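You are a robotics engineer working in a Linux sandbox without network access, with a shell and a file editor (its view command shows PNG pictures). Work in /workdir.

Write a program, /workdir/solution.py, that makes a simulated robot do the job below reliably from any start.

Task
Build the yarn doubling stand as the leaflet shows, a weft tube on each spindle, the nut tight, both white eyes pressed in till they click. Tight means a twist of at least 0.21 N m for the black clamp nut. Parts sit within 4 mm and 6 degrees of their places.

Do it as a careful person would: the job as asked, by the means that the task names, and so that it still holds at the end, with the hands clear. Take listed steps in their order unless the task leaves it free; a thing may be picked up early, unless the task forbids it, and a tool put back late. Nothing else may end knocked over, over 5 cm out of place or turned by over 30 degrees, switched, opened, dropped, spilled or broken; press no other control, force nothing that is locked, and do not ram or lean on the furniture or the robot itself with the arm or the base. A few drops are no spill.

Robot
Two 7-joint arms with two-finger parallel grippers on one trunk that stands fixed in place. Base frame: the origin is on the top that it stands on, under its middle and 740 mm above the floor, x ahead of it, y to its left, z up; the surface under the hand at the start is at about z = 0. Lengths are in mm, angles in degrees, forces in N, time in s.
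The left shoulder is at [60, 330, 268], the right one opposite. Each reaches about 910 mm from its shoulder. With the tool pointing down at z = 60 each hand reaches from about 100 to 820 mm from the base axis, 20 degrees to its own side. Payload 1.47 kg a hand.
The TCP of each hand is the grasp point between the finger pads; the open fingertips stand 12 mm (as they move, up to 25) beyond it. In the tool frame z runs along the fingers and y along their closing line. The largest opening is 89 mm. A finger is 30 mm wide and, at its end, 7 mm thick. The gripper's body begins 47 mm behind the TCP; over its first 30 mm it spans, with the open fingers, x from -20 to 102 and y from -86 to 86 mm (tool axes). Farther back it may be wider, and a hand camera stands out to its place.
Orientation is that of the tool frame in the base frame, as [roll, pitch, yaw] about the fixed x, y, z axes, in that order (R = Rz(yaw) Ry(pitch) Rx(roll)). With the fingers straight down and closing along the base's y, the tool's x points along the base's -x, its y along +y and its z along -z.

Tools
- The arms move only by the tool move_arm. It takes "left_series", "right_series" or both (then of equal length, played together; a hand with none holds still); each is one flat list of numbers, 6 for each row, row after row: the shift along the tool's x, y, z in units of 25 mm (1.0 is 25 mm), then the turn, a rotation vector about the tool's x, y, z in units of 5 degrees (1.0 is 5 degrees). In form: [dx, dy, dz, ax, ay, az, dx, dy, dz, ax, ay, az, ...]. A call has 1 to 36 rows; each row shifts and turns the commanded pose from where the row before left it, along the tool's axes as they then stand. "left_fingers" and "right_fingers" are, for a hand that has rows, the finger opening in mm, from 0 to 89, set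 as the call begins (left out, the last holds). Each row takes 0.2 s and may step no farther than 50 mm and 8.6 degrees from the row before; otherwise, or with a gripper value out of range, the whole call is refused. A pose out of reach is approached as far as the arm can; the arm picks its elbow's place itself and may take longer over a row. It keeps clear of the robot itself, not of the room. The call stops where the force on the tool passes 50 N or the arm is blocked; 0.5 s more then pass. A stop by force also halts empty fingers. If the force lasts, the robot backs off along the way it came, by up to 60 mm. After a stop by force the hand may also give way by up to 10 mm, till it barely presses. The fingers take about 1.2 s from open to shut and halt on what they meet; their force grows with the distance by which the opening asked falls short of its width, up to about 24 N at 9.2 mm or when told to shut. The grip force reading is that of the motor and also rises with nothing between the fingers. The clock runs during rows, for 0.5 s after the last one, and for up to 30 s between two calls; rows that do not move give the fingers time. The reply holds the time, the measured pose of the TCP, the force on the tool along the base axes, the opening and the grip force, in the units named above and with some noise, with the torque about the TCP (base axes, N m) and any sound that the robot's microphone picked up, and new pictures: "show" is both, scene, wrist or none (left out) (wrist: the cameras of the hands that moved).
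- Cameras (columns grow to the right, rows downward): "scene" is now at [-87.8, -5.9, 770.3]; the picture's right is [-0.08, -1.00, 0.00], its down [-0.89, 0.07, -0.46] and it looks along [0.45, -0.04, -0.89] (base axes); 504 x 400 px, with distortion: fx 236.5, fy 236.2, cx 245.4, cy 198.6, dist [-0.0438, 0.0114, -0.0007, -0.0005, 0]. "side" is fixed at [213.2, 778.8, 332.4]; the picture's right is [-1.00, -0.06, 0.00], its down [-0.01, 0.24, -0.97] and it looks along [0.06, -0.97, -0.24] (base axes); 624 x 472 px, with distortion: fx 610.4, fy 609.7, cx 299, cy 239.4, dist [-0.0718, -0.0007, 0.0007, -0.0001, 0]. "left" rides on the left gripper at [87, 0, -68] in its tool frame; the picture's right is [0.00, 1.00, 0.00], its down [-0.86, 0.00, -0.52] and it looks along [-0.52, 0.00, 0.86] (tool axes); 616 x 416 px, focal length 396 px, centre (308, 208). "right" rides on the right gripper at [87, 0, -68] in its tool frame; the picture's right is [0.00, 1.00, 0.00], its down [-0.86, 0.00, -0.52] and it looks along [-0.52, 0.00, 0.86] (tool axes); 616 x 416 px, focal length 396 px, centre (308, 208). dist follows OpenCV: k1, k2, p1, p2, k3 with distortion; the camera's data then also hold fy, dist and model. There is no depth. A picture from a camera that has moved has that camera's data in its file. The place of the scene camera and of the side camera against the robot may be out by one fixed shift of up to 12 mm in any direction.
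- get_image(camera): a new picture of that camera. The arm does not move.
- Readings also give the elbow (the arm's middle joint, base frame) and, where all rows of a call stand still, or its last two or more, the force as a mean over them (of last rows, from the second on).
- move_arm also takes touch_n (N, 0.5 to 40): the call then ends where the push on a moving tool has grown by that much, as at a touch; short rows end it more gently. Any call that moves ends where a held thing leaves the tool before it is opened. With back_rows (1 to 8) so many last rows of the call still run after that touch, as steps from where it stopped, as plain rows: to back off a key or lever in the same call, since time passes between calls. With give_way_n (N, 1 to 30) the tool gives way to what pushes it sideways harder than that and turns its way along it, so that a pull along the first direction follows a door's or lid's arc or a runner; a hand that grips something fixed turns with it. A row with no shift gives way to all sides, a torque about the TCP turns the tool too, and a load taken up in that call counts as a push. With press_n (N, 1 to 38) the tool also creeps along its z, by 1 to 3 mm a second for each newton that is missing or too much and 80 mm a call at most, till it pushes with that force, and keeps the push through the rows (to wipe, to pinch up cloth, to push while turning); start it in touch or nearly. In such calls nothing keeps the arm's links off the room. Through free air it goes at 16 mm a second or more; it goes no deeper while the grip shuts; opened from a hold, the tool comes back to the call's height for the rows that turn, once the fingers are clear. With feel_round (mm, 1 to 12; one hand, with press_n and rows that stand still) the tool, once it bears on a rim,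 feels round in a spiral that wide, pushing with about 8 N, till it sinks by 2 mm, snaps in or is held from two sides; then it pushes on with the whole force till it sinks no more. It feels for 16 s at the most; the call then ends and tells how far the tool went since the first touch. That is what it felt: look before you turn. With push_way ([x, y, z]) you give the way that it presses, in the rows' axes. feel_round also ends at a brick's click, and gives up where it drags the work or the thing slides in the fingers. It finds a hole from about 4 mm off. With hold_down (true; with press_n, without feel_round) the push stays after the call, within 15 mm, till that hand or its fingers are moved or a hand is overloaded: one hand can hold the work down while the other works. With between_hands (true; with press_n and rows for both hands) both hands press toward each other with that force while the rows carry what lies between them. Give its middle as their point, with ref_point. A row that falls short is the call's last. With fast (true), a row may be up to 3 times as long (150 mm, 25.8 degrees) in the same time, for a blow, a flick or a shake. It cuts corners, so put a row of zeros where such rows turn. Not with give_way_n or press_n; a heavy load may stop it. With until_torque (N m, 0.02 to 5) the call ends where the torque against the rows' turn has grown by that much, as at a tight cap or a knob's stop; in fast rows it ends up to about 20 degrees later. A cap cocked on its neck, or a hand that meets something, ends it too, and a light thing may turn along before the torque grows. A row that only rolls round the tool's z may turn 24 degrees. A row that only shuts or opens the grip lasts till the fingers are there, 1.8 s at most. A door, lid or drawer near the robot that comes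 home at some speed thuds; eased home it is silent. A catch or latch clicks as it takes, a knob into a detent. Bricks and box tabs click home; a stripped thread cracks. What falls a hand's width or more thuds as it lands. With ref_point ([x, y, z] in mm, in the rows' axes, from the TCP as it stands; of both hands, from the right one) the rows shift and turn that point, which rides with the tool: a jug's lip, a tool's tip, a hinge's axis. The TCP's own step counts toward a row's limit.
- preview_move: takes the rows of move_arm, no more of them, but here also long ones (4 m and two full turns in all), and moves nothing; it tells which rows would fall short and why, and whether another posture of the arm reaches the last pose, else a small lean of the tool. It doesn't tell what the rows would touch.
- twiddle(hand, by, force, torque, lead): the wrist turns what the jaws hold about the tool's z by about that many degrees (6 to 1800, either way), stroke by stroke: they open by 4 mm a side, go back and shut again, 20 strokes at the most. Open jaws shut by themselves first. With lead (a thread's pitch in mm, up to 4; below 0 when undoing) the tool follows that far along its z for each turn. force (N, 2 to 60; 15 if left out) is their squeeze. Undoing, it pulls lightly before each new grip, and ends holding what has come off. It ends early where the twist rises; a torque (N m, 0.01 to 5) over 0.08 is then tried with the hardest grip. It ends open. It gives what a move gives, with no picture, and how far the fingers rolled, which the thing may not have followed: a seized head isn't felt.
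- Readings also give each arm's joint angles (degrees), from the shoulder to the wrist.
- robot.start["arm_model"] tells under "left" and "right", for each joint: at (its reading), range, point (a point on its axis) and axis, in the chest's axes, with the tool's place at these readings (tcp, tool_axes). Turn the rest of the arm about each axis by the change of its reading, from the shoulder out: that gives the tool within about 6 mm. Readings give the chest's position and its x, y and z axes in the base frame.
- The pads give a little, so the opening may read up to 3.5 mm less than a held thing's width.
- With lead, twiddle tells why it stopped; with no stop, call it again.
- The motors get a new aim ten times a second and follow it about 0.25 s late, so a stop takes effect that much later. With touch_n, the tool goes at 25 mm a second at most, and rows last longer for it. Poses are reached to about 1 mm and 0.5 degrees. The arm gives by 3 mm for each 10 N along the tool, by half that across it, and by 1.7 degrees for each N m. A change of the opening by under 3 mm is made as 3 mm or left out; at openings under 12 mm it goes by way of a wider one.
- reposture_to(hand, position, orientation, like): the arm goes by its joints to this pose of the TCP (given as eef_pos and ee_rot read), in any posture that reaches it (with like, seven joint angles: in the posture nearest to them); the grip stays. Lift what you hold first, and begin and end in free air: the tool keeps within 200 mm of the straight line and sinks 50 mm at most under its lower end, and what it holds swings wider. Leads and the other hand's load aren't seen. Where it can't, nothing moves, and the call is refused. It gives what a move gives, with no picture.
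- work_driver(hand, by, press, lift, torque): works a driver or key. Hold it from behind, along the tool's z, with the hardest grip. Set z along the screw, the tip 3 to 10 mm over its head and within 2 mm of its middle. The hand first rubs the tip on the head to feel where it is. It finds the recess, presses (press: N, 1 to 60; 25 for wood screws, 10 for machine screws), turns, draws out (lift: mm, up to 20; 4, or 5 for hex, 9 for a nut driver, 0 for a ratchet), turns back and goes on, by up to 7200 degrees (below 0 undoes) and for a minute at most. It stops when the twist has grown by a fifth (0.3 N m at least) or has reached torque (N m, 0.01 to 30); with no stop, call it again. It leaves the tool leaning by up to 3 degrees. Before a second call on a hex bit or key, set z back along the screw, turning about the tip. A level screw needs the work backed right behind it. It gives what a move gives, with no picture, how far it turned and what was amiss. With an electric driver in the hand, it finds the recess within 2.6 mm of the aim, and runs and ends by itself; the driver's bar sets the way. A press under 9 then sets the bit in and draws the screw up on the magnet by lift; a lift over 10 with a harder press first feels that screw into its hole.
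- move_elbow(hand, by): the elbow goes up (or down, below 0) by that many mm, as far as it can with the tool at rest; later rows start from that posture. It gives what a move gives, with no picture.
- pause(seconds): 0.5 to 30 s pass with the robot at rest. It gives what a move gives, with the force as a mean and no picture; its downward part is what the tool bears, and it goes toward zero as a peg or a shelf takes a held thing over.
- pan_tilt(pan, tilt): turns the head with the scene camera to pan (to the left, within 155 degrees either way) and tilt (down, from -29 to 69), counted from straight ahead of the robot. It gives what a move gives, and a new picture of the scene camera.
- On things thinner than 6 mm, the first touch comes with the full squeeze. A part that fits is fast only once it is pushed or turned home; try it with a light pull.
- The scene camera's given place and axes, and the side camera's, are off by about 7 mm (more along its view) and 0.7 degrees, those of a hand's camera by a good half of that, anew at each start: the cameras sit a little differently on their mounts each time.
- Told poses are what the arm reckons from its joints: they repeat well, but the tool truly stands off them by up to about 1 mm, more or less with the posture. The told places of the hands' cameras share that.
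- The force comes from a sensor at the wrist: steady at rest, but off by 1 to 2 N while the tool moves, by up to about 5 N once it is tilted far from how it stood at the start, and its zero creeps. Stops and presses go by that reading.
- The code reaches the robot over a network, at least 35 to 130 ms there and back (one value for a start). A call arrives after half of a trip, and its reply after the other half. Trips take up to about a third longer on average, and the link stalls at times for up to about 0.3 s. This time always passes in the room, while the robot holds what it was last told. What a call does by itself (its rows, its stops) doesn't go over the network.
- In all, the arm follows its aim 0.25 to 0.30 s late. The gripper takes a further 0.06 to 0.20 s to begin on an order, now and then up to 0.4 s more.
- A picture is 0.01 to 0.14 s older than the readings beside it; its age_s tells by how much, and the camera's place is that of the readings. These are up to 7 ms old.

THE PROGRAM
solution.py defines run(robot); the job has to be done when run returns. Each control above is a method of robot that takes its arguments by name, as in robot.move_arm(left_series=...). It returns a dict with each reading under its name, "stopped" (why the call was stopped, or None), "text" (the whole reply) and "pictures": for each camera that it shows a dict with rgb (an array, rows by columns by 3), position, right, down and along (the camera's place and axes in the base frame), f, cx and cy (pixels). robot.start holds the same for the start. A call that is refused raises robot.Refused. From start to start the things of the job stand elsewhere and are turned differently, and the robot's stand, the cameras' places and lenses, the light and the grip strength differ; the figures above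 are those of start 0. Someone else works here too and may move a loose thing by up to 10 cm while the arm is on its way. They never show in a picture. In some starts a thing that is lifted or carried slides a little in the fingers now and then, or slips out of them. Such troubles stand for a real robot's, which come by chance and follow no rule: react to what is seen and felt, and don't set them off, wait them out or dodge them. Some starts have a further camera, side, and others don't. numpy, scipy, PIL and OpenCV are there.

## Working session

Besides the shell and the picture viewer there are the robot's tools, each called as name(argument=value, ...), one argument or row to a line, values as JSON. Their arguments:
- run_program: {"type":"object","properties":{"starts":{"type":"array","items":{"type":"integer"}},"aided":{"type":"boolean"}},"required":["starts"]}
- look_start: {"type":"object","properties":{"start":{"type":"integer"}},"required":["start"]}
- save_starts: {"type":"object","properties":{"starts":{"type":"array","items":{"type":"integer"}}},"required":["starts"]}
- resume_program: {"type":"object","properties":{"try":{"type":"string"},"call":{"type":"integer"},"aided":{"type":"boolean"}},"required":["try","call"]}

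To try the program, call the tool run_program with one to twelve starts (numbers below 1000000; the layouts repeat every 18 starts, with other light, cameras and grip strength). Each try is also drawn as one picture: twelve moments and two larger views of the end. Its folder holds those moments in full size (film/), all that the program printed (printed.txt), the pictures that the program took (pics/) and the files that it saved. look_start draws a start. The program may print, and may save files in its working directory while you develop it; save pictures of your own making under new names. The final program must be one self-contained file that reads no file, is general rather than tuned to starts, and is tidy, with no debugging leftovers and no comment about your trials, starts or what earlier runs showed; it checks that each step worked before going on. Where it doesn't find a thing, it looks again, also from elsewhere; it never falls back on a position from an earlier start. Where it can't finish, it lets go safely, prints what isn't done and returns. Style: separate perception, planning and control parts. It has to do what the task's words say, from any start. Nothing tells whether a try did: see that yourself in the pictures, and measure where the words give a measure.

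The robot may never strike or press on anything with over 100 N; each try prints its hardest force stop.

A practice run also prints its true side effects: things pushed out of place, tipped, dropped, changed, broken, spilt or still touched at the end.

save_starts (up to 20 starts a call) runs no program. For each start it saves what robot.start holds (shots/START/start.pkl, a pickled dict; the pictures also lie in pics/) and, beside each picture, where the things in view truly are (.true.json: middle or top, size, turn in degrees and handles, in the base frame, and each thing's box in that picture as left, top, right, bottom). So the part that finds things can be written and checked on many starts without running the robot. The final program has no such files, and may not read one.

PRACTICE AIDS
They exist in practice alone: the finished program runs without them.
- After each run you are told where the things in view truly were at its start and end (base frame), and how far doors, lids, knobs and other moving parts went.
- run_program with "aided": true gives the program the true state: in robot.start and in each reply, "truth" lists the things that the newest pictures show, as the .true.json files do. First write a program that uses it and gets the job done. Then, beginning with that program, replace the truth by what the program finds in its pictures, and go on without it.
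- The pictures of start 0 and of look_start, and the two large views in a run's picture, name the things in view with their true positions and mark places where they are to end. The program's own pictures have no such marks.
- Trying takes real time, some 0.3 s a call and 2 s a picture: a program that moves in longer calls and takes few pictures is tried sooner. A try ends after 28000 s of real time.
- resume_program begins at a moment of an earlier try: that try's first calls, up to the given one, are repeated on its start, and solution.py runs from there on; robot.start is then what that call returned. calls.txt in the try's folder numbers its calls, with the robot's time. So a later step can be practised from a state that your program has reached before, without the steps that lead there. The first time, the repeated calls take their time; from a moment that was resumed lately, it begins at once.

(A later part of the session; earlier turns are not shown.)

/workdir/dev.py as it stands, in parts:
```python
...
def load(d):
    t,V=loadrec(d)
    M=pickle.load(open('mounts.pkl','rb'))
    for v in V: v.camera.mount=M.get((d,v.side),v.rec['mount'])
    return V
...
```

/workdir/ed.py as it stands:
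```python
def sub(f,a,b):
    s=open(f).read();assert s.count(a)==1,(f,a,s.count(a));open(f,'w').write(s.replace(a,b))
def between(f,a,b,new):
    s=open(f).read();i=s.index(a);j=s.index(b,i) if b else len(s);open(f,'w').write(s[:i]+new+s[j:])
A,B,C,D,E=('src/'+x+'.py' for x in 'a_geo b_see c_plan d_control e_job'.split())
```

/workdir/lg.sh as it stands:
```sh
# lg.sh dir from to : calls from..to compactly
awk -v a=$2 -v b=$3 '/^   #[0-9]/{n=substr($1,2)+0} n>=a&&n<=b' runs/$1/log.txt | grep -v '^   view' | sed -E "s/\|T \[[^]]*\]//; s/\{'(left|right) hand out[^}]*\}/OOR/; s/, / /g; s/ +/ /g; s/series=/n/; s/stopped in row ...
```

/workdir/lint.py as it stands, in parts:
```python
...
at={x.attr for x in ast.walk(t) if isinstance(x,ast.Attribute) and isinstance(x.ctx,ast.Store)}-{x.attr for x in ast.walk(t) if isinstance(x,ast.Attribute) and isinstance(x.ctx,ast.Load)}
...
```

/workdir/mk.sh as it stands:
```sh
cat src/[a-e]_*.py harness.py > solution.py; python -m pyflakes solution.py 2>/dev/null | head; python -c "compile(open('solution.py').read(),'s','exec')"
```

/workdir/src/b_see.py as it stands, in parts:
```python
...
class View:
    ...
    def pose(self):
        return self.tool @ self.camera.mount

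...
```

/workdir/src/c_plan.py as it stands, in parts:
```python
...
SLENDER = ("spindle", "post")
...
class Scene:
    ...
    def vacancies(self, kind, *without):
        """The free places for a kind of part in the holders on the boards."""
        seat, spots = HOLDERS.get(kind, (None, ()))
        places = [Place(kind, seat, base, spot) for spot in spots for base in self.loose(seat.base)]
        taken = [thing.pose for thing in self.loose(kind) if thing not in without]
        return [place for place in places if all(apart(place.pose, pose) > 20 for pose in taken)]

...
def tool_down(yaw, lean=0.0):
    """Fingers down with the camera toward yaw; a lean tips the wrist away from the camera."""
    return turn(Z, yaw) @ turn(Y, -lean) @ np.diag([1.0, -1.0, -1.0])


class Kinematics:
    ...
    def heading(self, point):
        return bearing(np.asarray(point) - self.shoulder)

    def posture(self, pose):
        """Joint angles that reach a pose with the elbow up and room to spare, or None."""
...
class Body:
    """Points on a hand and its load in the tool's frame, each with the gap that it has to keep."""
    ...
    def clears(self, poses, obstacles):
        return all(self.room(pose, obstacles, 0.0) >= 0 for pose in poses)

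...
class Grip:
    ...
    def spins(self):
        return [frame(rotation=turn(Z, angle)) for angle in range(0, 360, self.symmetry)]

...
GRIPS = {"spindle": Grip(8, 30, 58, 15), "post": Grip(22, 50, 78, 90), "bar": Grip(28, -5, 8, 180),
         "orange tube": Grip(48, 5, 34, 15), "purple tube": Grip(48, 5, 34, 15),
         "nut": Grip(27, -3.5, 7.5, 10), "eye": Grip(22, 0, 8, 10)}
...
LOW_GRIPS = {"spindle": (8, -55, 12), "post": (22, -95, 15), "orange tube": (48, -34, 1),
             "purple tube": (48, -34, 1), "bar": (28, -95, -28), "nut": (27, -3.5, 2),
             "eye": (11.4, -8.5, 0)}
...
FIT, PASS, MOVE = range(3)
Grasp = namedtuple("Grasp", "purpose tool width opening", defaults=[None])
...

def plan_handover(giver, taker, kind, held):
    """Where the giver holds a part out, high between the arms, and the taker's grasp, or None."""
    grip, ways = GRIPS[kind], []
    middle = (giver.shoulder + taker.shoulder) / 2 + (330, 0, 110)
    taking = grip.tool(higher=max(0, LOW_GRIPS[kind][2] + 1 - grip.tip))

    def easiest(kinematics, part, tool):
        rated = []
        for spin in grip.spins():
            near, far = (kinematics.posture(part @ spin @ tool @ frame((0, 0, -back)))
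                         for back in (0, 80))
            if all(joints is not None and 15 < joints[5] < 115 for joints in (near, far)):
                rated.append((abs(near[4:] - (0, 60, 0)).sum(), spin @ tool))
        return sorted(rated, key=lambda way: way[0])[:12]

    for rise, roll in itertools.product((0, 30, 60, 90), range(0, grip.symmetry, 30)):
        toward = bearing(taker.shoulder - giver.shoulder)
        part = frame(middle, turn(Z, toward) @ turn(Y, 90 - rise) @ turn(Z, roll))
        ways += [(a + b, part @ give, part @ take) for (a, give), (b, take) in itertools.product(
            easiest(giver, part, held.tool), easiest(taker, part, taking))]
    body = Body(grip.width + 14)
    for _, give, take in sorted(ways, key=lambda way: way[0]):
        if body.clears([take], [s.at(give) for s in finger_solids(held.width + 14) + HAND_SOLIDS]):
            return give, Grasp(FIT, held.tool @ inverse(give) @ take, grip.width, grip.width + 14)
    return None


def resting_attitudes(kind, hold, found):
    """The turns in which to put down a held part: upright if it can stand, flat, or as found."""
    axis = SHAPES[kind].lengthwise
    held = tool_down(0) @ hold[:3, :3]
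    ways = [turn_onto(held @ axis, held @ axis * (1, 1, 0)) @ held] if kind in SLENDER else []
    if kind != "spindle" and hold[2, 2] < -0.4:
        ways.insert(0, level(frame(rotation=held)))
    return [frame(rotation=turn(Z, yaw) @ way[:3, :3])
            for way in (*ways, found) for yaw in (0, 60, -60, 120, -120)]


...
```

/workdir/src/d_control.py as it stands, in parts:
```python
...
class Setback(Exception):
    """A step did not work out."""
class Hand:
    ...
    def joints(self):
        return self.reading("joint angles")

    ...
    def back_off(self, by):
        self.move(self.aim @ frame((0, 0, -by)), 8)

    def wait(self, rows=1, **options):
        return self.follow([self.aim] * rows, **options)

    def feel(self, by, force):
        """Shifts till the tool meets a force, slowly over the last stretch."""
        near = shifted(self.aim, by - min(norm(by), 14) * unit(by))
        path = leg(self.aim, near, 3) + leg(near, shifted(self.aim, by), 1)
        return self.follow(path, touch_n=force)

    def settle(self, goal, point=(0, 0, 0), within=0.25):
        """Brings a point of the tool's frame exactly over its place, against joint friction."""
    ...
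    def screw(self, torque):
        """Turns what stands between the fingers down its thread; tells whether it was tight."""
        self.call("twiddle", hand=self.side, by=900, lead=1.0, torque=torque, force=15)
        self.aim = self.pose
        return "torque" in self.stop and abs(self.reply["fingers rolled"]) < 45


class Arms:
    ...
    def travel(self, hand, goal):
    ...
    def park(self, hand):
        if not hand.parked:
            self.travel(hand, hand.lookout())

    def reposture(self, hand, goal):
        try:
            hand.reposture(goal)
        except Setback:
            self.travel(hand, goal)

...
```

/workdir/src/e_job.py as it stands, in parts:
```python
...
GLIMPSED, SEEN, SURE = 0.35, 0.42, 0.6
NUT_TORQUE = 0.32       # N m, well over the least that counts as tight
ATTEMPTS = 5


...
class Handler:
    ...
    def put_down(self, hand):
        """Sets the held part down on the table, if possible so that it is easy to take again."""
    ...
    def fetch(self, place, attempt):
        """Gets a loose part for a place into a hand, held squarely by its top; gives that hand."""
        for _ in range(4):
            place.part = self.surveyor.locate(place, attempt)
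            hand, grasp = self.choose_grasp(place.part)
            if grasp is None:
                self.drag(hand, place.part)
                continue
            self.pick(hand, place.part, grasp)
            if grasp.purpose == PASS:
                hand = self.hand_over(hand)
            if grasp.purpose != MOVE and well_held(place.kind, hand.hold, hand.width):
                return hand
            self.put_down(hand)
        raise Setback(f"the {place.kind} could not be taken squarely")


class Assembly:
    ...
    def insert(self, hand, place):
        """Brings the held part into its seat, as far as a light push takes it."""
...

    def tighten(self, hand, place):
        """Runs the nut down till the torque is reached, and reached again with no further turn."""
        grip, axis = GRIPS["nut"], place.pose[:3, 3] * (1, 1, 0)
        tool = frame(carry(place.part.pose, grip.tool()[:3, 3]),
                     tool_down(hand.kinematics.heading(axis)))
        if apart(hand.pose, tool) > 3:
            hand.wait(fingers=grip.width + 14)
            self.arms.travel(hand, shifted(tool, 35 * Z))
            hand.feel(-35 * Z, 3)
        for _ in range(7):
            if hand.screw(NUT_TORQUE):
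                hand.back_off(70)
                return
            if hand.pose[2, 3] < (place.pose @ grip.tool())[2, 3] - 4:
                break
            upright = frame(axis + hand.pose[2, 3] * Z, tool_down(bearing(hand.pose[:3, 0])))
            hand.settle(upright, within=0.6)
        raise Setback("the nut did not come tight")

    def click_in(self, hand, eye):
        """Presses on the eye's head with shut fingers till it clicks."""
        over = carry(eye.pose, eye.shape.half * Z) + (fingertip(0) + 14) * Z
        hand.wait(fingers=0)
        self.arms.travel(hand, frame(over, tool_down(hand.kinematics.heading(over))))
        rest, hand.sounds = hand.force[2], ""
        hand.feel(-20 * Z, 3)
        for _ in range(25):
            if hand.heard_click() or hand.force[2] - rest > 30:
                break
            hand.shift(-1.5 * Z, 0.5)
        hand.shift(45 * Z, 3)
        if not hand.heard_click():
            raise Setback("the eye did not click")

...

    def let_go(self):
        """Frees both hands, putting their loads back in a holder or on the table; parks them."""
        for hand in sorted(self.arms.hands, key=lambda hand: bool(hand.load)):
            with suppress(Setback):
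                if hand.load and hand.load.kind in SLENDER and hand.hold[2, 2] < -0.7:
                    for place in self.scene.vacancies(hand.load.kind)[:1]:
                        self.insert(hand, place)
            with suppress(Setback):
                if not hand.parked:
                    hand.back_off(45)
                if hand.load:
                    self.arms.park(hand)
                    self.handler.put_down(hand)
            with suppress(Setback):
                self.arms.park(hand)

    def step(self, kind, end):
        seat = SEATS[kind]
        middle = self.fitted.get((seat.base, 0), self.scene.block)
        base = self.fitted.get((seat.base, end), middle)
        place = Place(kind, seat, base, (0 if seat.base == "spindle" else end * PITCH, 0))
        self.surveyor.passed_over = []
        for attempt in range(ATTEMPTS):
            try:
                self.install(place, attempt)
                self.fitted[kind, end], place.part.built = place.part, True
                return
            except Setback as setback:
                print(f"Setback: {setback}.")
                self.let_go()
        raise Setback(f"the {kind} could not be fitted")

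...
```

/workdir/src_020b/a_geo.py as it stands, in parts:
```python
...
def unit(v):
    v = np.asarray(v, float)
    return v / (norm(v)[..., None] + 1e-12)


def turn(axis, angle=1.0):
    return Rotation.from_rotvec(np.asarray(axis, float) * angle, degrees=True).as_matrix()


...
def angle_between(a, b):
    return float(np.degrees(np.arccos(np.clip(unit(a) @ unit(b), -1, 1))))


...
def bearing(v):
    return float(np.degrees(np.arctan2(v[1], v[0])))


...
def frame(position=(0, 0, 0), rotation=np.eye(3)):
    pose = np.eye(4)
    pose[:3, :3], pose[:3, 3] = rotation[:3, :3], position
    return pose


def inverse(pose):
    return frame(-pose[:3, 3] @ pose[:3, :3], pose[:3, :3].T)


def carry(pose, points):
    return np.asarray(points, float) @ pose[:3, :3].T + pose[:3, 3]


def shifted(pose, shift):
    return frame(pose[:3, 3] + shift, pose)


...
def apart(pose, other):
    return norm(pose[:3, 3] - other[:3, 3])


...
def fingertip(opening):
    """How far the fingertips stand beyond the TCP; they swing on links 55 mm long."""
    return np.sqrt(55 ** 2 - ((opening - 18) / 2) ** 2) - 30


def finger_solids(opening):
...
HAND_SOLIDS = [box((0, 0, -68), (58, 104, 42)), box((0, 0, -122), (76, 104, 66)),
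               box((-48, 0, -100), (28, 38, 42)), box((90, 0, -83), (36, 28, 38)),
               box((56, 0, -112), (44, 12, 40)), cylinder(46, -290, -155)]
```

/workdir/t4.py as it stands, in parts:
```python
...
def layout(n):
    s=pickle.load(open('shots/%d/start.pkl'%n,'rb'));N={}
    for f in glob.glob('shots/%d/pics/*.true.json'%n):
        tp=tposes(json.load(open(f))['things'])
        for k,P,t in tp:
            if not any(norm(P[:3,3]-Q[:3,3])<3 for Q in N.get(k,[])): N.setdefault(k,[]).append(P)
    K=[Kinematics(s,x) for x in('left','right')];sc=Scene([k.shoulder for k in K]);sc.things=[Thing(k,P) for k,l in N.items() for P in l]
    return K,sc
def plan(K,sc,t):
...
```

resume_program(
  try="020_start77",
  call=471,
  aided=true,
)

```text
start 77: the program ran to its end; ended at 1214 s after 31 calls; force stops 0; side effects: none; picture: runs/025_start77/film.png
truly, at the start (base frame, mm): dark oak block middle [328.0, 31.0, 17.0], turned -11.0 degrees; steel spindle middle [385.0, 347.0, 68.0], turned -78.0 degrees; orange weft tube middle [275.0, 347.0, 44.0], turned 101.0 degrees; steel spindle middle [401.0, 269.0, 68.0], turned -78.0 degrees; purple weft tube middle [293.0, 205.0, 44.0], turned -58.0 degrees; square post middle [435.0, -320.0, 109.0], turned -90.0 degrees; guide bar middle [305.0, -193.0, 14.0], turned -10.0 degrees; black clamp nut middle [424.0, -276.0, 14.0], turned 91.0 degrees; white thread eye middle [236.0, -280.0, 10.0], turned -45.0 degrees; white thread eye middle [366.0, -339.0, 16.0], turned -4.0 degrees; doubling stand leaflet middle [606.0, -16.0, 133.0], turned -90.0 degrees; weft board middle [349.0, 299.0, 14.0], turned -78.0 degrees; fittings board middle [360.0, -280.0, 13.0], turned -90.0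 degrees
truly, at the end (base frame, mm): dark oak block middle [328.0, 31.0, 17.0], turned -11.0 degrees; steel spindle middle [249.0, 46.0, 72.0], turned -116.0 degrees; orange weft tube middle [248.0, 47.0, 72.0], turned 68.0 degrees; steel spindle middle [406.0, 16.0, 72.0], turned -86.0 degrees; purple weft tube middle [404.0, 16.0, 72.0], turned -100.0 degrees; square post middle [328.0, 31.0, 113.0], turned -9.0 degrees; guide bar middle [327.0, 32.0, 195.0], turned -9.0 degrees; black clamp nut middle [328.0, 31.0, 210.0], turned 24.0 degrees; white thread eye middle [406.0, 19.0, 203.0], turned -3.0 degrees; white thread eye middle [248.0, 45.0, 203.0], turned 83.0 degrees; weft board middle [349.0, 299.0, 14.0], turned -78.0 degrees; blue towel middle [290.0, 566.0, 26.0], its own corners [[234.0, 480.0, 9.0], [267.0, 535.0, 1.0], [325.0, 650.0, 1.0], [230.0, 530.0, 14.0]], 16% lying open; doubling stand leaflet middle [606.0, -16.0, 133.0], turned -90.0 degrees; fittings board middle [360.0, -281.0, 13.0], turned -90.0 degrees
final 39.0 w 26.0
grip 28.5
0.32 ('the twist at the wrist rose to the torque asked for', 2.0, 2, None) 38.0
0.32 ('the twist at the wrist rose to the torque asked for', 1.0, 2, None) 37.0
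0.32 ('the twist at the wrist rose to the torque asked for', 1.0, 2, None) 36.0
0.45 ('the twist at the wrist rose to the torque asked for', 48.0, 2, None) 35.0
0.6 ('', 200.0, 3, None) 33.0
```

```bash
cd /workdir && python - <<'E'
exec(open('ed.py').read())
sub(E,'''NUT_TORQUE = 0.32       # N m, well over the least that counts as tight
ATTEMPTS = 5
''','''
# The torque (N m) for each go at the nut: first well over the least that counts as tight, then
# closer to it, so that a weak grip can confirm it too.
NUT_TORQUES = (0.32,) * 3 + (0.26,) * 6

ATTEMPTS = 5
''')
between(E,'    def tighten(','    def click_in(','''    def tighten(self, hand, place):
        """Runs the nut down till it has stood up to the torque three times running."""
        grip, axis, stops = GRIPS["nut"], place.pose[:3, 3] * (1, 1, 0), 0
        tool = frame(carry(place.part.pose, grip.tool()[:3, 3]),
                     tool_down(hand.kinematics.heading(axis)))
        if apart(hand.pose, tool) > 3:
            hand.wait(fingers=grip.width + 14)
            self.arms.travel(hand, shifted(tool, 35 * Z))
            hand.feel(-35 * Z, 3)
        for torque in NUT_TORQUES:
            stops = stops + 1 if hand.screw(torque) else 0
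            if stops == 3:
                hand.back_off(70)
                return
            if hand.opening < grip.width:
                break
            height = max(hand.pose[2, 3], (place.pose @ grip.tool())[2, 3])
            hand.settle(frame(axis + height * Z, tool_down(bearing(hand.pose[:3, 0]))), within=0.6)
        raise Setback("the nut did not come tight")

''')
sub(D,'''tells whether it was tight."""''','''tells whether it met a torque."""''')
sub(D,'''return "torque" in self.stop and abs(self.reply["fingers rolled"]) < 45''','''return "torque" in self.stop''')
E
python lint.py; grep -h twiddle runs/0*/log.txt | grep '^   #' | sed -E "s/.* w ([0-9]+)[0-9.]* (.*)\{'fingers rolled.*/\1 \2/" | sort | uniq -c | cut -c1-200; cat drop.py
```

```text
unused def run
unused run
attrs set() long [] lines 2097
     19 39  
     42 39 the twist at the wrist rose to the torque asked for 
      8 40  
      6 40 the twist at the wrist rose to the torque asked for 
     23 41  
      3 41 the twist at the wrist rose to the torque asked for 
      9 42  
     12 42 the twist at the wrist rose to the torque asked for 

# ---- deliberate drops (development only) ----
_lu=Assembly.line_up;_fo=Hand.follow;DROP={}
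def _line_up(self,hand,place):
    if 'rng' not in DROP: DROP['rng']=np.random.default_rng(int(abs(SPY.start['left_eef_pos'][0]*1000+SPY.start['pictures']['left']['rgb'].sum())))
    if place not in DROP:
        DROP[place]=1
        if place.base.built and DROP['rng'].random()<ODDS[place.kind.split()[-1]]: DROP['now']=1
    return _lu(self,hand,place)
def _follow(self,path,*a,**k):
    if DROP.pop('now',0):
        n=DROP['rng'].integers(1,len(path)+1);_fo(self,path[:n]);kind=self.load.kind;self.load=None
        _fo(self,(path[n:]+[path[-1]])[:3],fingers=self.width+13);log('!! DROP',kind,self.pose[:3,3])
        raise Setback('dropped '+kind)
    return _fo(self,path,*a,**k)
Assembly.line_up=_line_up;Hand.follow=_follow
ODDS=dict(spindle=.4,tube=.35,post=.5,bar=.6,nut=.7,eye=.6);ATTEMPTS=3
```

```bash
cd /workdir && python - <<'E'
exec(open('ed.py').read())
sub(D,'''return "torque" in self.stop''','''return "rose to the torque" in self.stop''')
E
sh mk.sh; cat drop.py >> solution.py; tail -2 solution.py
```

```text
Assembly.line_up=_line_up;Hand.follow=_follow
ODDS=dict(spindle=.4,tube=.35,post=.5,bar=.6,nut=.7,eye=.6);ATTEMPTS=3
```

run_program(
  starts=[73,74,75,82,85,102],
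  aided=true,
)

```text
start 73: the program ran to its end; ended at 1619 s after 672 calls; force stops 0; side effects: none; picture: runs/026_start73/film.png
truly, at the start (base frame, mm): dark oak block middle [239.0, 17.0, 17.0], turned 166.0 degrees; steel spindle middle [329.0, 383.0, 68.0], turned -93.0 degrees; orange weft tube middle [384.0, 329.0, 41.0], turned 123.0 degrees; steel spindle middle [325.0, 303.0, 68.0], turned -93.0 degrees; purple weft tube middle [254.0, 329.0, 44.0], turned -154.0 degrees; square post middle [372.0, -274.0, 109.0], turned -94.0 degrees; guide bar middle [312.0, -153.0, 14.0], turned -23.0 degrees; black clamp nut middle [283.0, -276.0, 14.0], turned -116.0 degrees; white thread eye middle [195.0, -222.0, 16.0], turned 107.0 degrees; white thread eye middle [289.0, -224.0, 16.0], turned 154.0 degrees; doubling stand leaflet middle [550.0, 56.0, 133.0], turned -94.0 degrees; weft board middle [282.0, 345.0, 14.0], turned -93.0 degrees; fittings board middle [300.0, -228.0, 13.0], turned -94.0 degrees
truly, at the end (base frame, mm): dark oak block middle [239.0, 17.0, 17.0], turned 166.0 degrees; steel spindle middle [317.0, -3.0, 72.0], turned -134.0 degrees; orange weft tube middle [161.0, 37.0, 72.0], turned 88.0 degrees; steel spindle middle [162.0, 36.0, 72.0], turned -134.0 degrees; purple weft tube middle [316.0, -3.0, 72.0], turned 157.0 degrees; square post middle [239.0, 17.0, 113.0], turned -14.0 degrees; guide bar middle [239.0, 16.0, 195.0], turned -14.0 degrees; black clamp nut middle [239.0, 17.0, 210.0], turned -84.0 degrees; white thread eye middle [317.0, -2.0, 203.0], turned -45.0 degrees; white thread eye middle [161.0, 35.0, 203.0], turned -120.0 degrees; weft board middle [282.0, 345.0, 14.0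], turned -93.0 degrees; fittings board middle [300.0, -228.0, 13.0], turned -94.0 degrees; blue towel middle [240.0, 616.0, 26.0], its own corners [[184.0, 530.0, 9.0], [217.0, 585.0, 1.0], [275.0, 700.0, 1.0], [180.0, 580.0, 14.0]], 16% lying open
Setback: dropped orange tube.
Setback: dropped bar.
Setback: dropped nut.
Setback: dropped eye.
The stand is built.

start 74: the program ran to its end; ended at 1915 s after 775 calls; force stops 0; side effects: none; picture: runs/026_start74/film.png
truly, at the start (base frame, mm): dark oak block middle [353.0, 49.0, 17.0], turned -165.0 degrees; steel spindle middle [382.0, 305.0, 68.0], turned -94.0 degrees; orange weft tube middle [419.0, 364.0, 41.0], turned 52.0 degrees; steel spindle middle [377.0, 225.0, 68.0], turned -94.0 degrees; purple weft tube middle [318.0, 225.0, 44.0], turned 42.0 degrees; square post middle [435.0, -320.0, 109.0], turned -90.0 degrees; guide bar middle [360.0, -225.0, 14.0], turned 0.0 degrees; black clamp nut middle [380.0, -270.0, 14.0], turned 18.0 degrees; white thread eye middle [258.0, -305.0, 16.0], turned 178.0 degrees; white thread eye middle [250.0, -343.0, 16.0], turned 162.0 degrees; weft board middle [335.0, 268.0, 14.0], turned -94.0 degrees; doubling stand leaflet middle [610.0, 0.0, 133.0], turned -90.0 degrees; fittings board middle [360.0, -280.0, 13.0], turned -90.0 degrees; blue towel middle [290.0, 566.0, 26.0], its own corners [[234.0, 480.0, 9.0], [267.0, 535.0, 1.0], [325.0, 650.0, 1.0], [230.0, 530.0, 14.0]], 16% lying open
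truly, at the end (base frame, mm): dark oak block middle [353.0, 49.0, 17.0], turned -165.0 degrees; steel spindle middle [275.0, 29.0, 72.0], turned -121.0 degrees; orange weft tube middle [429.0, 68.0, 72.0], turned 26.0 degrees; steel spindle middle [430.0, 69.0, 72.0], turned -89.0 degrees; purple weft tube middle [275.0, 28.0, 72.0], turned 31.0 degrees; square post middle [353.0, 49.0, 113.0], turned 105.0 degrees; guide bar middle [353.0, 49.0, 195.0], turned 15.0 degrees; black clamp nut middle [353.0, 49.0, 210.0], turned 27.0 degrees; white thread eye middle [431.0, 70.0, 203.0], turned -128.0 degrees; white thread eye middle [276.0, 29.0, 203.0], turned -77.0 degrees; blue towel middle [290.0, 566.0, 26.0], its own corners [[234.0, 480.0, 9.0], [267.0, 535.0, 1.0], [325.0, 650.0, 1.0], [230.0, 530.0, 14.0]], 16% lying open; fittings board middle [360.0, -280.0, 13.0], turned -90.0 degrees; weft board middle [334.0, 268.0, 14.0], turned -94.0 degrees
Setback: dropped spindle.
Setback: dropped post.
Setback: dropped bar.
Setback: dropped nut.
Setback: dropped eye.
Setback: dropped eye.
The stand is built.

start 75: the program ran to its end; ended at 1803 s after 655 calls; force stops 0; side effects: none; picture: runs/026_start75/film.png
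truly, at the start (base frame, mm): dark oak block middle [262.0, -43.0, 17.0], turned 163.0 degrees; steel spindle middle [360.0, 274.0, 68.0], turned -98.0 degrees; orange weft tube middle [307.0, 252.0, 44.0], turned 95.0 degrees; steel spindle middle [349.0, 195.0, 68.0], turned -98.0 degrees; purple weft tube middle [243.0, 185.0, 44.0], turned -126.0 degrees; square post middle [384.0, -370.0, 109.0], turned -87.0 degrees; guide bar middle [333.0, -239.0, 12.0], turned -3.0 degrees; black clamp nut middle [285.0, -303.0, 14.0], turned -14.0 degrees; white thread eye middle [328.0, -326.0, 16.0], turned -168.0 degrees; white thread eye middle [197.0, -310.0, 16.0], turned 32.0 degrees; weft board middle [310.0, 240.0, 14.0], turned -98.0 degrees; doubling stand leaflet middle [551.0, -42.0, 133.0], turned -90.0 degrees; fittings board middle [307.0, -334.0, 13.0], turned -87.0 degrees
truly, at the end (base frame, mm): dark oak block middle [262.0, -43.0, 17.0], turned 163.0 degrees; steel spindle middle [338.0, -66.0, 72.0], turned -118.0 degrees; orange weft tube middle [185.0, -21.0, 72.0], turned 66.0 degrees; steel spindle middle [185.0, -20.0, 72.0], turned -122.0 degrees; purple weft tube middle [338.0, -66.0, 72.0], turned -123.0 degrees; square post middle [262.0, -43.0, 113.0], turned -17.0 degrees; guide bar middle [262.0, -43.0, 195.0], turned -16.0 degrees; black clamp nut middle [262.0, -43.0, 210.0], turned 46.0 degrees; white thread eye middle [185.0, -20.0, 203.0], turned -85.0 degrees; white thread eye middle [366.0, 74.0, 10.0], turned 28.0 degrees; fittings board middle [307.0, -334.0, 13.0], turned -87.0 degrees; blue towel middle [240.0, 516.0, 26.0], its own corners [[184.0, 430.0, 9.0], [217.0, 485.0, 1.0], [275.0, 600.0, 1.0], [180.0, 480.0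, 14.0]], 16% lying open; weft board middle [310.0, 240.0, 14.0], turned -98.0 degrees
truly, parts that move: left window handle turns from 0 (shut) to 90 (open) degrees: 0 at the start, 0 to 0 on the way, 0 at the end
Setback: dropped spindle.
Setback: dropped post.
Setback: dropped nut.
Setback: dropped eye.
Setback: dropped eye.
Setback: the right hand found no clear way.
Setback: no loose eye was found.
Stopped, as the eye could not be fitted. Not done: eye.

start 82: the program ran to its end; ended at 1562 s after 605 calls; force stops 0; side effects: none; picture: runs/026_start82/film.png
truly, at the start (base frame, mm): dark oak block middle [237.0, 78.0, 17.0], turned 36.0 degrees; steel spindle middle [340.0, 367.0, 68.0], turned -96.0 degrees; orange weft tube middle [232.0, 408.0, 44.0], turned -131.0 degrees; steel spindle middle [331.0, 287.0, 68.0], turned -96.0 degrees; purple weft tube middle [321.0, 425.0, 42.0], turned 91.0 degrees; square post middle [385.0, -270.0, 109.0], turned -90.0 degrees; guide bar middle [310.0, -175.0, 14.0], turned 0.0 degrees; black clamp nut middle [205.0, -242.0, 14.0], turned -49.0 degrees; white thread eye middle [266.0, -119.0, 10.0], turned -179.0 degrees; white thread eye middle [306.0, -221.0, 16.0], turned 9.0 degrees; doubling stand leaflet middle [554.0, -55.0, 133.0], turned -89.0 degrees; weft board middle [291.0, 332.0, 14.0], turned -96.0 degrees; blue towel middle [240.0, 616.0, 26.0], its own corners [[184.0, 530.0, 9.0], [217.0, 585.0, 1.0], [275.0, 700.0, 1.0], [180.0, 580.0, 14.0]], 16% lying open; fittings board middle [310.0, -230.0, 13.0], turned -90.0 degrees
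truly, at the end (base frame, mm): dark oak block middle [237.0, 78.0, 17.0], turned 36.0 degrees; steel spindle middle [173.0, 31.0, 72.0], turned -144.0 degrees; orange weft tube middle [303.0, 127.0, 72.0], turned 96.0 degrees; steel spindle middle [302.0, 126.0, 72.0], turned -99.0 degrees; purple weft tube middle [172.0, 32.0, 72.0], turned 5.0 degrees; square post middle [238.0, 78.0, 113.0], turned -54.0 degrees; guide bar middle [238.0, 78.0, 195.0], turned 36.0 degrees; black clamp nut middle [238.0, 78.0, 210.0], turned 9.0 degrees; white thread eye middle [173.0, 32.0, 203.0], turned -173.0 degrees; white thread eye middle [303.0, 125.0, 203.0], turned 67.0 degrees; weft board middle [291.0, 331.0, 14.0], turned -96.0 degrees; fittings board middle [310.0, -230.0, 13.0], turned -90.0 degrees; blue towel middle [240.0, 616.0, 26.0], its own corners [[184.0, 530.0, 9.0], [217.0, 585.0, 1.0], [275.0, 700.0, 1.0], [180.0, 580.0, 14.0]], 16% lying open
Setback: dropped orange tube.
Setback: dropped bar.
Setback: dropped eye.
The stand is built.

start 85: the program ran to its end; ended at 2304 s after 951 calls; force stops 0; side effects: none; picture: runs/026_start85/film.png
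truly, at the start (base frame, mm): dark oak block middle [355.0, -57.0, 17.0], turned 8.0 degrees; steel spindle middle [398.0, 306.0, 68.0], turned -78.0 degrees; orange weft tube middle [251.0, 323.0, 42.0], turned 147.0 degrees; steel spindle middle [414.0, 227.0, 68.0], turned -78.0 degrees; purple weft tube middle [349.0, 284.0, 44.0], turned -119.0 degrees; square post middle [435.0, -370.0, 109.0], turned -90.0 degrees; guide bar middle [360.0, -275.0, 14.0], turned 0.0 degrees; black clamp nut middle [411.0, -220.0, 8.0], turned 76.0 degrees; white thread eye middle [250.0, -329.0, 16.0], turned -7.0 degrees; white thread eye middle [331.0, -224.0, 10.0], turned 2.0 degrees; fittings board middle [360.0, -330.0, 13.0], turned -90.0 degrees; doubling stand leaflet middle [613.0, -81.0, 133.0], turned -91.0 degrees; weft board middle [362.0, 257.0, 14.0], turned -78.0 degrees
truly, at the end (base frame, mm): dark oak block middle [355.0, -57.0, 17.0], turned 8.0 degrees; steel spindle middle [433.0, -46.0, 72.0], turned -124.0 degrees; orange weft tube middle [433.0, -45.0, 72.0], turned 113.0 degrees; steel spindle middle [275.0, -69.0, 72.0], turned -112.0 degrees; purple weft tube middle [276.0, -68.0, 72.0], turned -162.0 degrees; square post middle [355.0, -57.0, 113.0], turned -171.0 degrees; guide bar middle [355.0, -57.0, 195.0], turned 9.0 degrees; black clamp nut middle [355.0, -57.0, 210.0], turned -166.0 degrees; white thread eye middle [276.0, -69.0, 203.0], turned 141.0 degrees; white thread eye middle [434.0, -45.0, 203.0], turned -164.0 degrees; blue towel middle [290.0, 516.0, 26.0], its own corners [[234.0, 430.0, 9.0], [267.0, 485.0, 1.0], [325.0, 600.0, 1.0], [230.0, 480.0, 14.0]], 16% lying open; fittings board middle [360.0, -330.0, 13.0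], turned -90.0 degrees; weft board middle [362.0, 257.0, 14.0], turned -78.0 degrees
Setback: dropped spindle.
Setback: dropped post.
Setback: dropped bar.
Setback: dropped nut.
Setback: dropped eye.
Setback: dropped eye.
Setback: the eye cannot be handed over.
The stand is built.

start 102: the program ran to its end; ended at 1478 s after 600 calls; force stops 0; side effects: none; picture: runs/026_start102/film.png
truly, at the start (base frame, mm): dark oak block middle [322.0, -44.0, 17.0], turned -17.0 degrees; steel spindle middle [396.0, 255.0, 68.0], turned -92.0 degrees; orange weft tube middle [446.0, 132.0, 41.0], turned -94.0 degrees; steel spindle middle [393.0, 175.0, 68.0], turned -92.0 degrees; purple weft tube middle [268.0, 169.0, 44.0], turned -17.0 degrees; square post middle [435.0, -370.0, 109.0], turned -90.0 degrees; guide bar middle [332.0, -223.0, 8.0], turned 2.0 degrees; black clamp nut middle [387.0, -397.0, 14.0], turned -117.0 degrees; white thread eye middle [302.0, -298.0, 16.0], turned 135.0 degrees; white thread eye middle [168.0, -403.0, 10.0], turned 26.0 degrees; fittings board middle [360.0, -330.0, 13.0], turned -90.0 degrees; weft board middle [349.0, 217.0, 14.0], turned -92.0 degrees; doubling stand leaflet middle [617.0, -68.0, 133.0], turned -90.0 degrees
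truly, at the end (base frame, mm): dark oak block middle [322.0, -44.0, 17.0], turned -17.0 degrees; steel spindle middle [398.0, -68.0, 72.0], turned -62.0 degrees; orange weft tube middle [243.0, -22.0, 72.0], turned -87.0 degrees; steel spindle middle [245.0, -21.0, 72.0], turned -106.0 degrees; purple weft tube middle [398.0, -67.0, 72.0], turned -5.0 degrees; square post middle [322.0, -44.0, 113.0], turned 163.0 degrees; guide bar middle [313.0, -90.0, 42.0], turned -16.0 degrees; black clamp nut middle [384.0, -395.0, 14.0], turned -118.0 degrees; white thread eye middle [301.0, -295.0, 16.0], turned 134.0 degrees; white thread eye middle [168.0, -403.0, 10.0], turned 26.0 degrees; fittings board middle [359.0, -328.0, 13.0], turned -91.0 degrees; blue towel middle [290.0, 516.0, 26.0], its own corners [[234.0, 430.0, 9.0], [267.0, 485.0, 1.0], [325.0, 600.0, 1.0], [230.0, 480.0, 14.0]], 16% lying open; weft board middle [349.0, 217.0, 14.0], turned -92.0 degrees
Setback: dropped spindle.
Setback: dropped purple tube.
Setback: dropped orange tube.
Setback: dropped post.
Setback: dropped bar.
Setback: there is no room to take hold of the bar.
Setback: no loose bar was found.
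Stopped, as the bar could not be fitted. Not done: bar, nut, eye, eye.
```

```bash
cd /workdir; grep -E '^(>|=|!!)' runs/026_start75/log.txt | tac | awk '{print} /!! DROP/{exit}' | tac | sed -E 's/ +/ /g; s/\[ /[/g; s/ \]/]/g' | cut -c1-150 | head -42; echo; grep -E '^(>|=|!!)' runs/026_start102/log.txt | tac | awk '{print} /!! DROP/{exit}' | tac | sed -E 's/ +/ /g; s/\[ /[/g; s/ \]/]/g' | grep -v find_block | cut -c1-130 | head -14
```

```text
!! DROP eye [320.1 -98. 242.4]
!! SETBACK #506 line_up dropped eye
> let_go #506
> install #508 eye 1
> sight_block #513
= find_block #517 v149 block [261. -42.9 16.9] tilt 0.0 err [-1. 0.1 -0.1] tilt 0 yaw 163.4
= sits #521 v151 False r0.17 [-141.5 -246. -187.2 0.2 0.7 36.9] eye [197.1 -310.2 16.1] tilt 0.7 err [-112.9 -154.2 6.1] tilt 90
> survey #521 1
= find_block #536 v157 block [261. -42.9 16.9] tilt 0.0 err [-1. 0.1 -0.1] tilt 0 yaw 163.4
= take_stock #536 v157 []fitt[306 -334 0] weft[309 241 0] eye[309 -155 12]
= inspect #540 v159 True r0.82 eye [309.6 -155.5 10.3] tilt 91.0 err [-0.4 0.5 0.3] tilt 90
> choose_grasp #540
= close_in #549 v160 r0.79 P lean 90 open 14 eye [309.7 -155.3 10.1] tilt 90.8 err [0.7 0.7 0.1] tilt 90
= check_hold #550 v161 [-17. -0.4 4.4] [-57.3 0.1] r0.28 w10.9 err [0.5 0.9 15.1] tilt 90
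= check_hold #552 v162 [-15.5 -0.1 18.] [-57.2 0.1] r0.51 w10.9 err [0.4 -1. 1.4] tilt 90
> hand_over #552
= check_hold #556 v163 [-15.6 -0.1 17.8] [-57.3 -0.2] r0.57 w10.9 err [-1.5 0.7 -1.4] tilt 4
= close_in #566 v164 r0.71 F lean 0 open 14 eye [391.3 -0.2 376.8] tilt 2.0 err [-0.7 0.8 -1.2] tilt 4
!! SETBACK #569 hand_over the right hand found no clear way
> let_go #569
> put_down #572
!! SETBACK #572 put_down the left hand found no clear way
> install #572 eye 2
> sight_block #577
= find_block #581 v168 block [261. -42.9 16.9] tilt 0.0 err [-1. 0.1 -0.1] tilt 0 yaw 163.4
= sits #585 v170 False r0.15 [52. 63.9 173.4 0.9 1.6 -14.1] eye [390.5 -0.3 376.6] tilt 1.8 err [205.5 19.7 173.6] tilt 0
> survey #585 2
= find_block #600 v176 block [261. -42.9 16.9] tilt 0.0 err [-1. 0.1 -0.1] tilt 0 yaw 163.4
= take_stock #600 v176 ['eye']fitt[306 -334 0] weft[310 241 0]
> survey #600 3
= find_block #615 v182 block [261. -42.9 16.9] tilt 0.0 err [-1. 0.1 -0.1] tilt 0 yaw 163.4
= take_stock #615 v182 ['eye']fitt[306 -334 0] weft[309 241 0]
> survey #615 4
= find_block #629 v188 block [261. -42.9 16.9] tilt 0.0 err [-1. 0.1 -0.1] tilt 0 yaw 163.4
= take_stock #629 v188 []fitt[306 -334 0] weft[309 241 0] eye[191 448 11]
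= inspect #634 v190 False r0.31 eye [191.1 447.7 10.8] tilt 61.6 err [-11.9 -2.3 -55.2] tilt 14
> survey #634 5
= find_block #647 v196 block [261. -42.9 16.9] tilt 0.0 err [-1. 0.1 -0.1] tilt 0 yaw 163.4
= take_stock #647 v196 ['eye']fitt[306 -334 0] weft[309 241 0]
!! SETBACK #647 install no loose eye was found
> let_go #647
> put_down #649

!! DROP bar [312.8 -78.9 269.3]
!! SETBACK #487 line_up dropped bar
> let_go #487
> install #489 bar 1
> sight_block #494
= sits #502 v154 False r0.13 [10.5 -178.2 -186.8 0.6 -0.1 19.8] bar [332.2 -222.3 8.1] tilt 0.6 err [19.2 -132.3 -33.9] tilt 0
> survey #502 1
= take_stock #518 v160 []fitt[359 -328 0] weft[350 218 0] bar[313 -89 43] nut[385 -395 12] eye[301 -295 16] eye[169 -404 12]
= inspect #522 v162 True r0.17 bar [313. -89.3 42.4] tilt 0.3 err [-0. 0.7 0.4] tilt 0
> choose_grasp #522
> drag #523
!! SETBACK #523 drag there is no room to take hold of the bar
> let_go #523
> install #523 bar 2
```

```bash
cd /workdir && sh lg.sh 026_start75 565 572 190 | grep '#5' | grep -v '^[=>!]'; cat t6.py | head -14; grep -E '^(>|=|!!)' runs/026_start85/log.txt | grep -B6 -A14 'cannot be handed' | sed -E 's/ +/ /g; s/\[ /[/g; s/ \]/]/g' | cut -c1-130
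```

```text
 #565 1492.6 l fingers=0.0 n1 [391.7 -0.7 403.2] F [1.0 0.3 0.1] w 20.3 [-179.7 2.2 -29.9] [33 2 12 85 0 95 15]
 #566 1493.8 l n2 [391.7 -0.7 403.2] F [0.8 0.4 -0.2] w 20.3 [-179.7 2.2 -29.9] [33 2 12 85 0 95 15]
 #567 1495.0 r fingers=23.9 n1 [374.4 9.0 362.1] F [-0.6 -0.6 0.0] w 23.8 [179.5 86.9 149.5] [ 31 12 53 117 -81 112 -52]
 #568 1495.9 r n1 [374.4 9.0 362.0] F [-0.6 -0.6 0.0] w 23.8 [179.5 86.9 149.6] [ 31 12 53 117 -81 112 -52]
 #569 1498.9 r n11 [304.6 49.0 366.3] F [-0.7 -0.5 -0.1] w 23.8 [179.2 86.8 149.2] [ 43 20 54 108 -80 126 -50]
 #570 1500.1 r n6 [298.0 53.2 366.9] F [-0.9 -0.5 0.0] w 23.8 OOR [-179.8 86.9 150.3] [ 44 21 54 107 -80 127 -50]
 #571 1501.4 l n6 [391.9 -0.6 411.2] F [1.0 0.6 0.0] w 20.3 STOP 3: the arm was blocked (arm near the other arm) {'stops so far': 1} [-179.7 2.1 -29.9] [33 3 12 83 0 96 15]
 #572 1505.2 l n15 [368.2 421.0 330.6] F [0.8 0.4 0.2] w 20.3 {'stops so far': 1} [179.9 -19.9 0.2] [ 10 -52 -21 144 -16 66 -2]
exec(open('t4.py').read().split('def plan(')[0])
def plan(K,sc,t):
    i=int(t.pose[1,3]<0);t0=time.time();ob=sc.solids(t);k=t.kind
    tiers=[('top',i,top_grasps(k,t.pose),bool),('low',i,low_grasps(k,t.pose),lambda g:plan_handover(K[i],K[1-i],k,g)),('any',i,any_grasps(k,t.pose),bool),('pinch',i,pinches(k,t.pose),bool),('far',1-i,any_grasps(k,t.pose),bool)]
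    for name,j,ways,us in tiers:
        g=plan_grasp(K[j],t.pose,ob,ways,us)
        if g: break
    tm='(%.0fs)'%(time.time()-t0) if time.time()-t0>15 else ''
    if g is None: return 'NONE r%.0f'%norm(t.pose[:2,3]-K[i].shoulder[:2])+tm
    return name+'%.0f/%.0f'%(angle_between((t.pose@g.tool)[:3,2],-Z),angle_between(g.tool[:3,2],-Z))+('*' if name=='top' and not well_held(k,inverse(g.tool),g.width) else '')+tm
def fromrun(d,n,lay):
    S=pickle.load(open('runs/%s/scenes.pkl'%d,'rb'))[n];K,sc=layout(lay);sc.things=[Thing(k,P) for k,P,b in S[0]]
    for t,x in zip(sc.things,S[0]):t.built=x[2]
    sc.fixtures=[Solid(*x) for x in S[1]];return K,sc
= inspect #831 v232 True r0.85 eye [463.2 -212.3 10.4] tilt 90.1 err [-0.8 -0.3 0.4] tilt 90
> choose_grasp #831
= close_in #841 v233 r0.82 P lean 80 open 14 eye [463.5 -212.1 10.5] tilt 90.1 err [-1.5 -0.1 0.5] tilt 89
= check_hold #842 v234 [18.6 0.2 19.3] [56.2 0.] r0.77 w10.8 err [-1.1 0.2 0.8] tilt 89
= check_hold #844 v235 [18.7 0.2 19.2] [56.2 -0.3] r0.72 w10.8 err [-0.4 0.2 0.4] tilt 89
> hand_over #844
!! SETBACK #844 hand_over the eye cannot be handed over
> let_go #844
> install #847 eye 2
> sight_block #853
= find_block #857 v239 block [353.3 -57.6 17.2] tilt 0.0 err [-1.7 -0.6 0.2] tilt 0 yaw 8.0
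= sits #861 v241 False r0.16 [188.9 -143.6 -193. -55.5 -79.9 -66.3] eye [463.5 -212.1 10.5] tilt 90.1 err [4.5 -48.1 0.5] tilt 90
> survey #861 2
= find_block #875 v247 block [353.3 -57.6 17.2] tilt 0.0 err [-1.7 -0.6 0.2] tilt 0 yaw 8.0
= take_stock #875 v247 []fitt[359 -330 0] weft[362 257 0] eye[458 -165 13]
= inspect #881 v249 True r0.83 eye [457.8 -164.1 11.1] tilt 90.3 err [-1.2 -0.1 1.1] tilt 90
> choose_grasp #881
= close_in #891 v250 r0.95 P lean 100 open 14 eye [458. -164.4 11.2] tilt 90.3 err [-1. -0.4 1.2] tilt 90
= check_hold #892 v251 [17.3 0.2 23.2] [56.5 0.1] r0.82 w10.8 err [-1. -0.1 1.3] tilt 90
= check_hold #894 v252 [17.4 0.2 23.1] [56.5 0.1] r0.91 w10.8 err [-1.2 -0.5 1.] tilt 90
> hand_over #894
```

```bash
cd /workdir && python - <<'E'
exec(open('ed.py').read())
between(C,'def plan_handover(','def resting_attitudes','''def plan_handover(giver, taker, kind, held):
    """Where the giver holds a part out, high between the arms, and the taker's grasp, or None. Each
    hand keeps to its own side."""
    grip, toward = GRIPS[kind], bearing(taker.shoulder - giver.shoulder)
    between = (giver.shoulder + taker.shoulder) / 2
    taking = grip.tool(higher=max(0, LOW_GRIPS[kind][2] + 1 - grip.tip))
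    body, in_the_way = Body(grip.width + 14), finger_solids(held.width + 14) + HAND_SOLIDS

    def easiest(kinematics, part, tool):
        rated = []
        for spin in grip.spins():
            pose = part @ spin @ tool
            if pose[:3, 2] @ unit(kinematics.shoulder - between) < 0.2:
                near, far = (kinematics.posture(pose @ frame(-back * Z)) for back in (0, 80))
                if all(joints is not None and 15 < joints[5] < 115 for joints in (near, far)):
                    rated.append((abs(near[4:] - (0, 60, 0)).sum(), pose))
        return sorted(rated, key=lambda way: way[0])[:12]

    for height, yaw in itertools.product((110, 40), (0, -35, 35, -70, 70)):
        ways, middle = [], between + (330, 0, height)
        for rise, roll in itertools.product((0, 30, 60, 90), range(0, grip.symmetry, 30)):
            part = frame(middle, turn(Z, toward + yaw) @ turn(Y, 90 - rise) @ turn(Z, roll))
            ways += [(a + b, give, take) for (a, give), (b, take) in itertools.product(
                easiest(giver, part, held.tool), easiest(taker, part, taking))]
        for _, give, take in sorted(ways, key=lambda way: way[0]):
            if body.clears([take], [solid.at(give) for solid in in_the_way]):
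                tool = held.tool @ inverse(give) @ take
                return give, Grasp(FIT, tool, grip.width, grip.width + 14)
    return None


''')
sub(D,'''    def reposture(self, hand, goal):
''','''    def withdraw(self):
        """Draws both hands back and parks them, an empty one first unless it is hemmed in."""
        first, second = sorted(self.hands, key=lambda hand: bool(hand.load))
        for hand, back in ((first, 45), (second, 45), (first, 0)):
            with suppress(Setback):
                if not hand.parked:
                    hand.back_off(back)
                    self.park(hand)

    def reposture(self, hand, goal):
''')
between(E,'    def let_go(self):','    def step(','''    def let_go(self):
        """Frees both hands, putting their loads back in a holder or on the table; parks them."""
        self.arms.withdraw()
        for hand in self.arms.hands:
            if hand.load and hand.load.kind in SLENDER and hand.hold[2, 2] < -0.7:
                for place in self.scene.vacancies(hand.load.kind)[:1]:
                    with suppress(Setback):
                        self.insert(hand, place)
                    self.arms.withdraw()
            if hand.load:
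                with suppress(Setback):
                    self.handler.put_down(hand)
                self.arms.withdraw()

''')
sub(E,'''gives that hand."""
''','''gives that hand."""
        for hand in self.arms.hands:
            if hand.load:       # there was no room to put it down after a setback
                return hand
''')
E
cat > t14.py <<'E'
exec(open('t4.py').read().split('def plan(')[0])
K,sc=layout(int(sys.argv[1]))
for kind in sys.argv[2:]:
    w,lo,hi=LOW_GRIPS[kind];o=[]
    for lean in (-140,-120,-100,-90,-80,-70,-50,50,70,80,90,100,120,140,180):
        tool=frame(rotation=turn(Y,90 if kind=='bar' else 0))@frame((hi-16)*Z,tool_down(0,lean))@frame((0,0,4-fingertip(w)))
        t0=time.time();p=plan_handover(K[1],K[0],kind,Grasp(PASS,tool,w))
        if p is None:o.append(f'{lean}:NONE {time.time()-t0:.0f}s');continue
        g=p[0];t=g@inverse(tool)@p[1].tool;P=g@inverse(tool)
        o.append(f"{lean}:z{P[2,3]:.0f} b{bearing(P[:3,2]):.0f} r{90-angle_between(P[:3,2],Z):.0f} {K[1].posture(g)[4:].round().astype(int).tolist()}{K[0].posture(t)[4:].round().astype(int).tolist()} {time.time()-t0:.0f}s".replace(', ',','))
    print(kind,' | '.join(o))
E
python lint.py; (timeout 550 python t14.py 3 eye > o1.txt 2>&1 &); timeout 550 python t14.py 3 post; cat o1.txt
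```

```text
unused def run
unused run
attrs set() long [] lines 2111
post -140:z378 b90 r60 [137,86,11][27,76,-5] 0s | -120:z378 b90 r60 [133,47,24][27,76,-5] 0s | -100:z378 b90 r60 [78,66,72][27,76,25] 0s | -90:z378 b90 r60 [65,62,83][27,76,25] 0s | -80:z378 b90 r60 [52,61,95][27,76,25] 0s | -70:z378 b90 r60 [39,63,105][27,76,25] 0s | -50:z378 b90 r60 [-41,62,-146][27,76,55] 0s | 50:NONE 2s | 70:z378 b90 r30 [-21,61,-17][62,73,54] 0s | 80:z378 b90 r30 [-16,47,-22][62,73,54] 0s | 90:z378 b90 r30 [-6,34,-32][62,73,-36] 0s | 100:z378 b90 r30 [39,63,-75][62,73,-6] 0s | 120:z378 b90 r30 [65,62,-97][62,73,-6] 0s | 140:z378 b90 r30 [89,72,-118][62,73,-6] 0s | 180:NONE 3s
```

```bash
cd /workdir && sleep 60; cat o1.txt
```

```text
eye -140:z378 b90 r60 [136,89,10][27,68,-5] 1s | -120:z378 b90 r60 [117,60,37][27,68,-5] 1s | -100:z378 b90 r60 [78,67,70][27,68,-5] 1s | -90:z378 b90 r60 [66,63,81][27,68,-5] 1s | -80:NONE 8s | -70:NONE 7s | -50:NONE 7s | 50:NONE 7s | 70:NONE 7s | 80:NONE 8s | 90:z378 b90 r30 [-4,33,-34][65,63,4] 1s | 100:z378 b90 r0 [-8,63,-42][97,80,3] 1s | 120:z378 b90 r0 [23,58,-66][97,80,3] 1s | 140:z378 b90 r0 [52,64,-87][97,80,3] 1s | 180:z308 b90 r0 [97,84,2][99,82,2] 6s
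```

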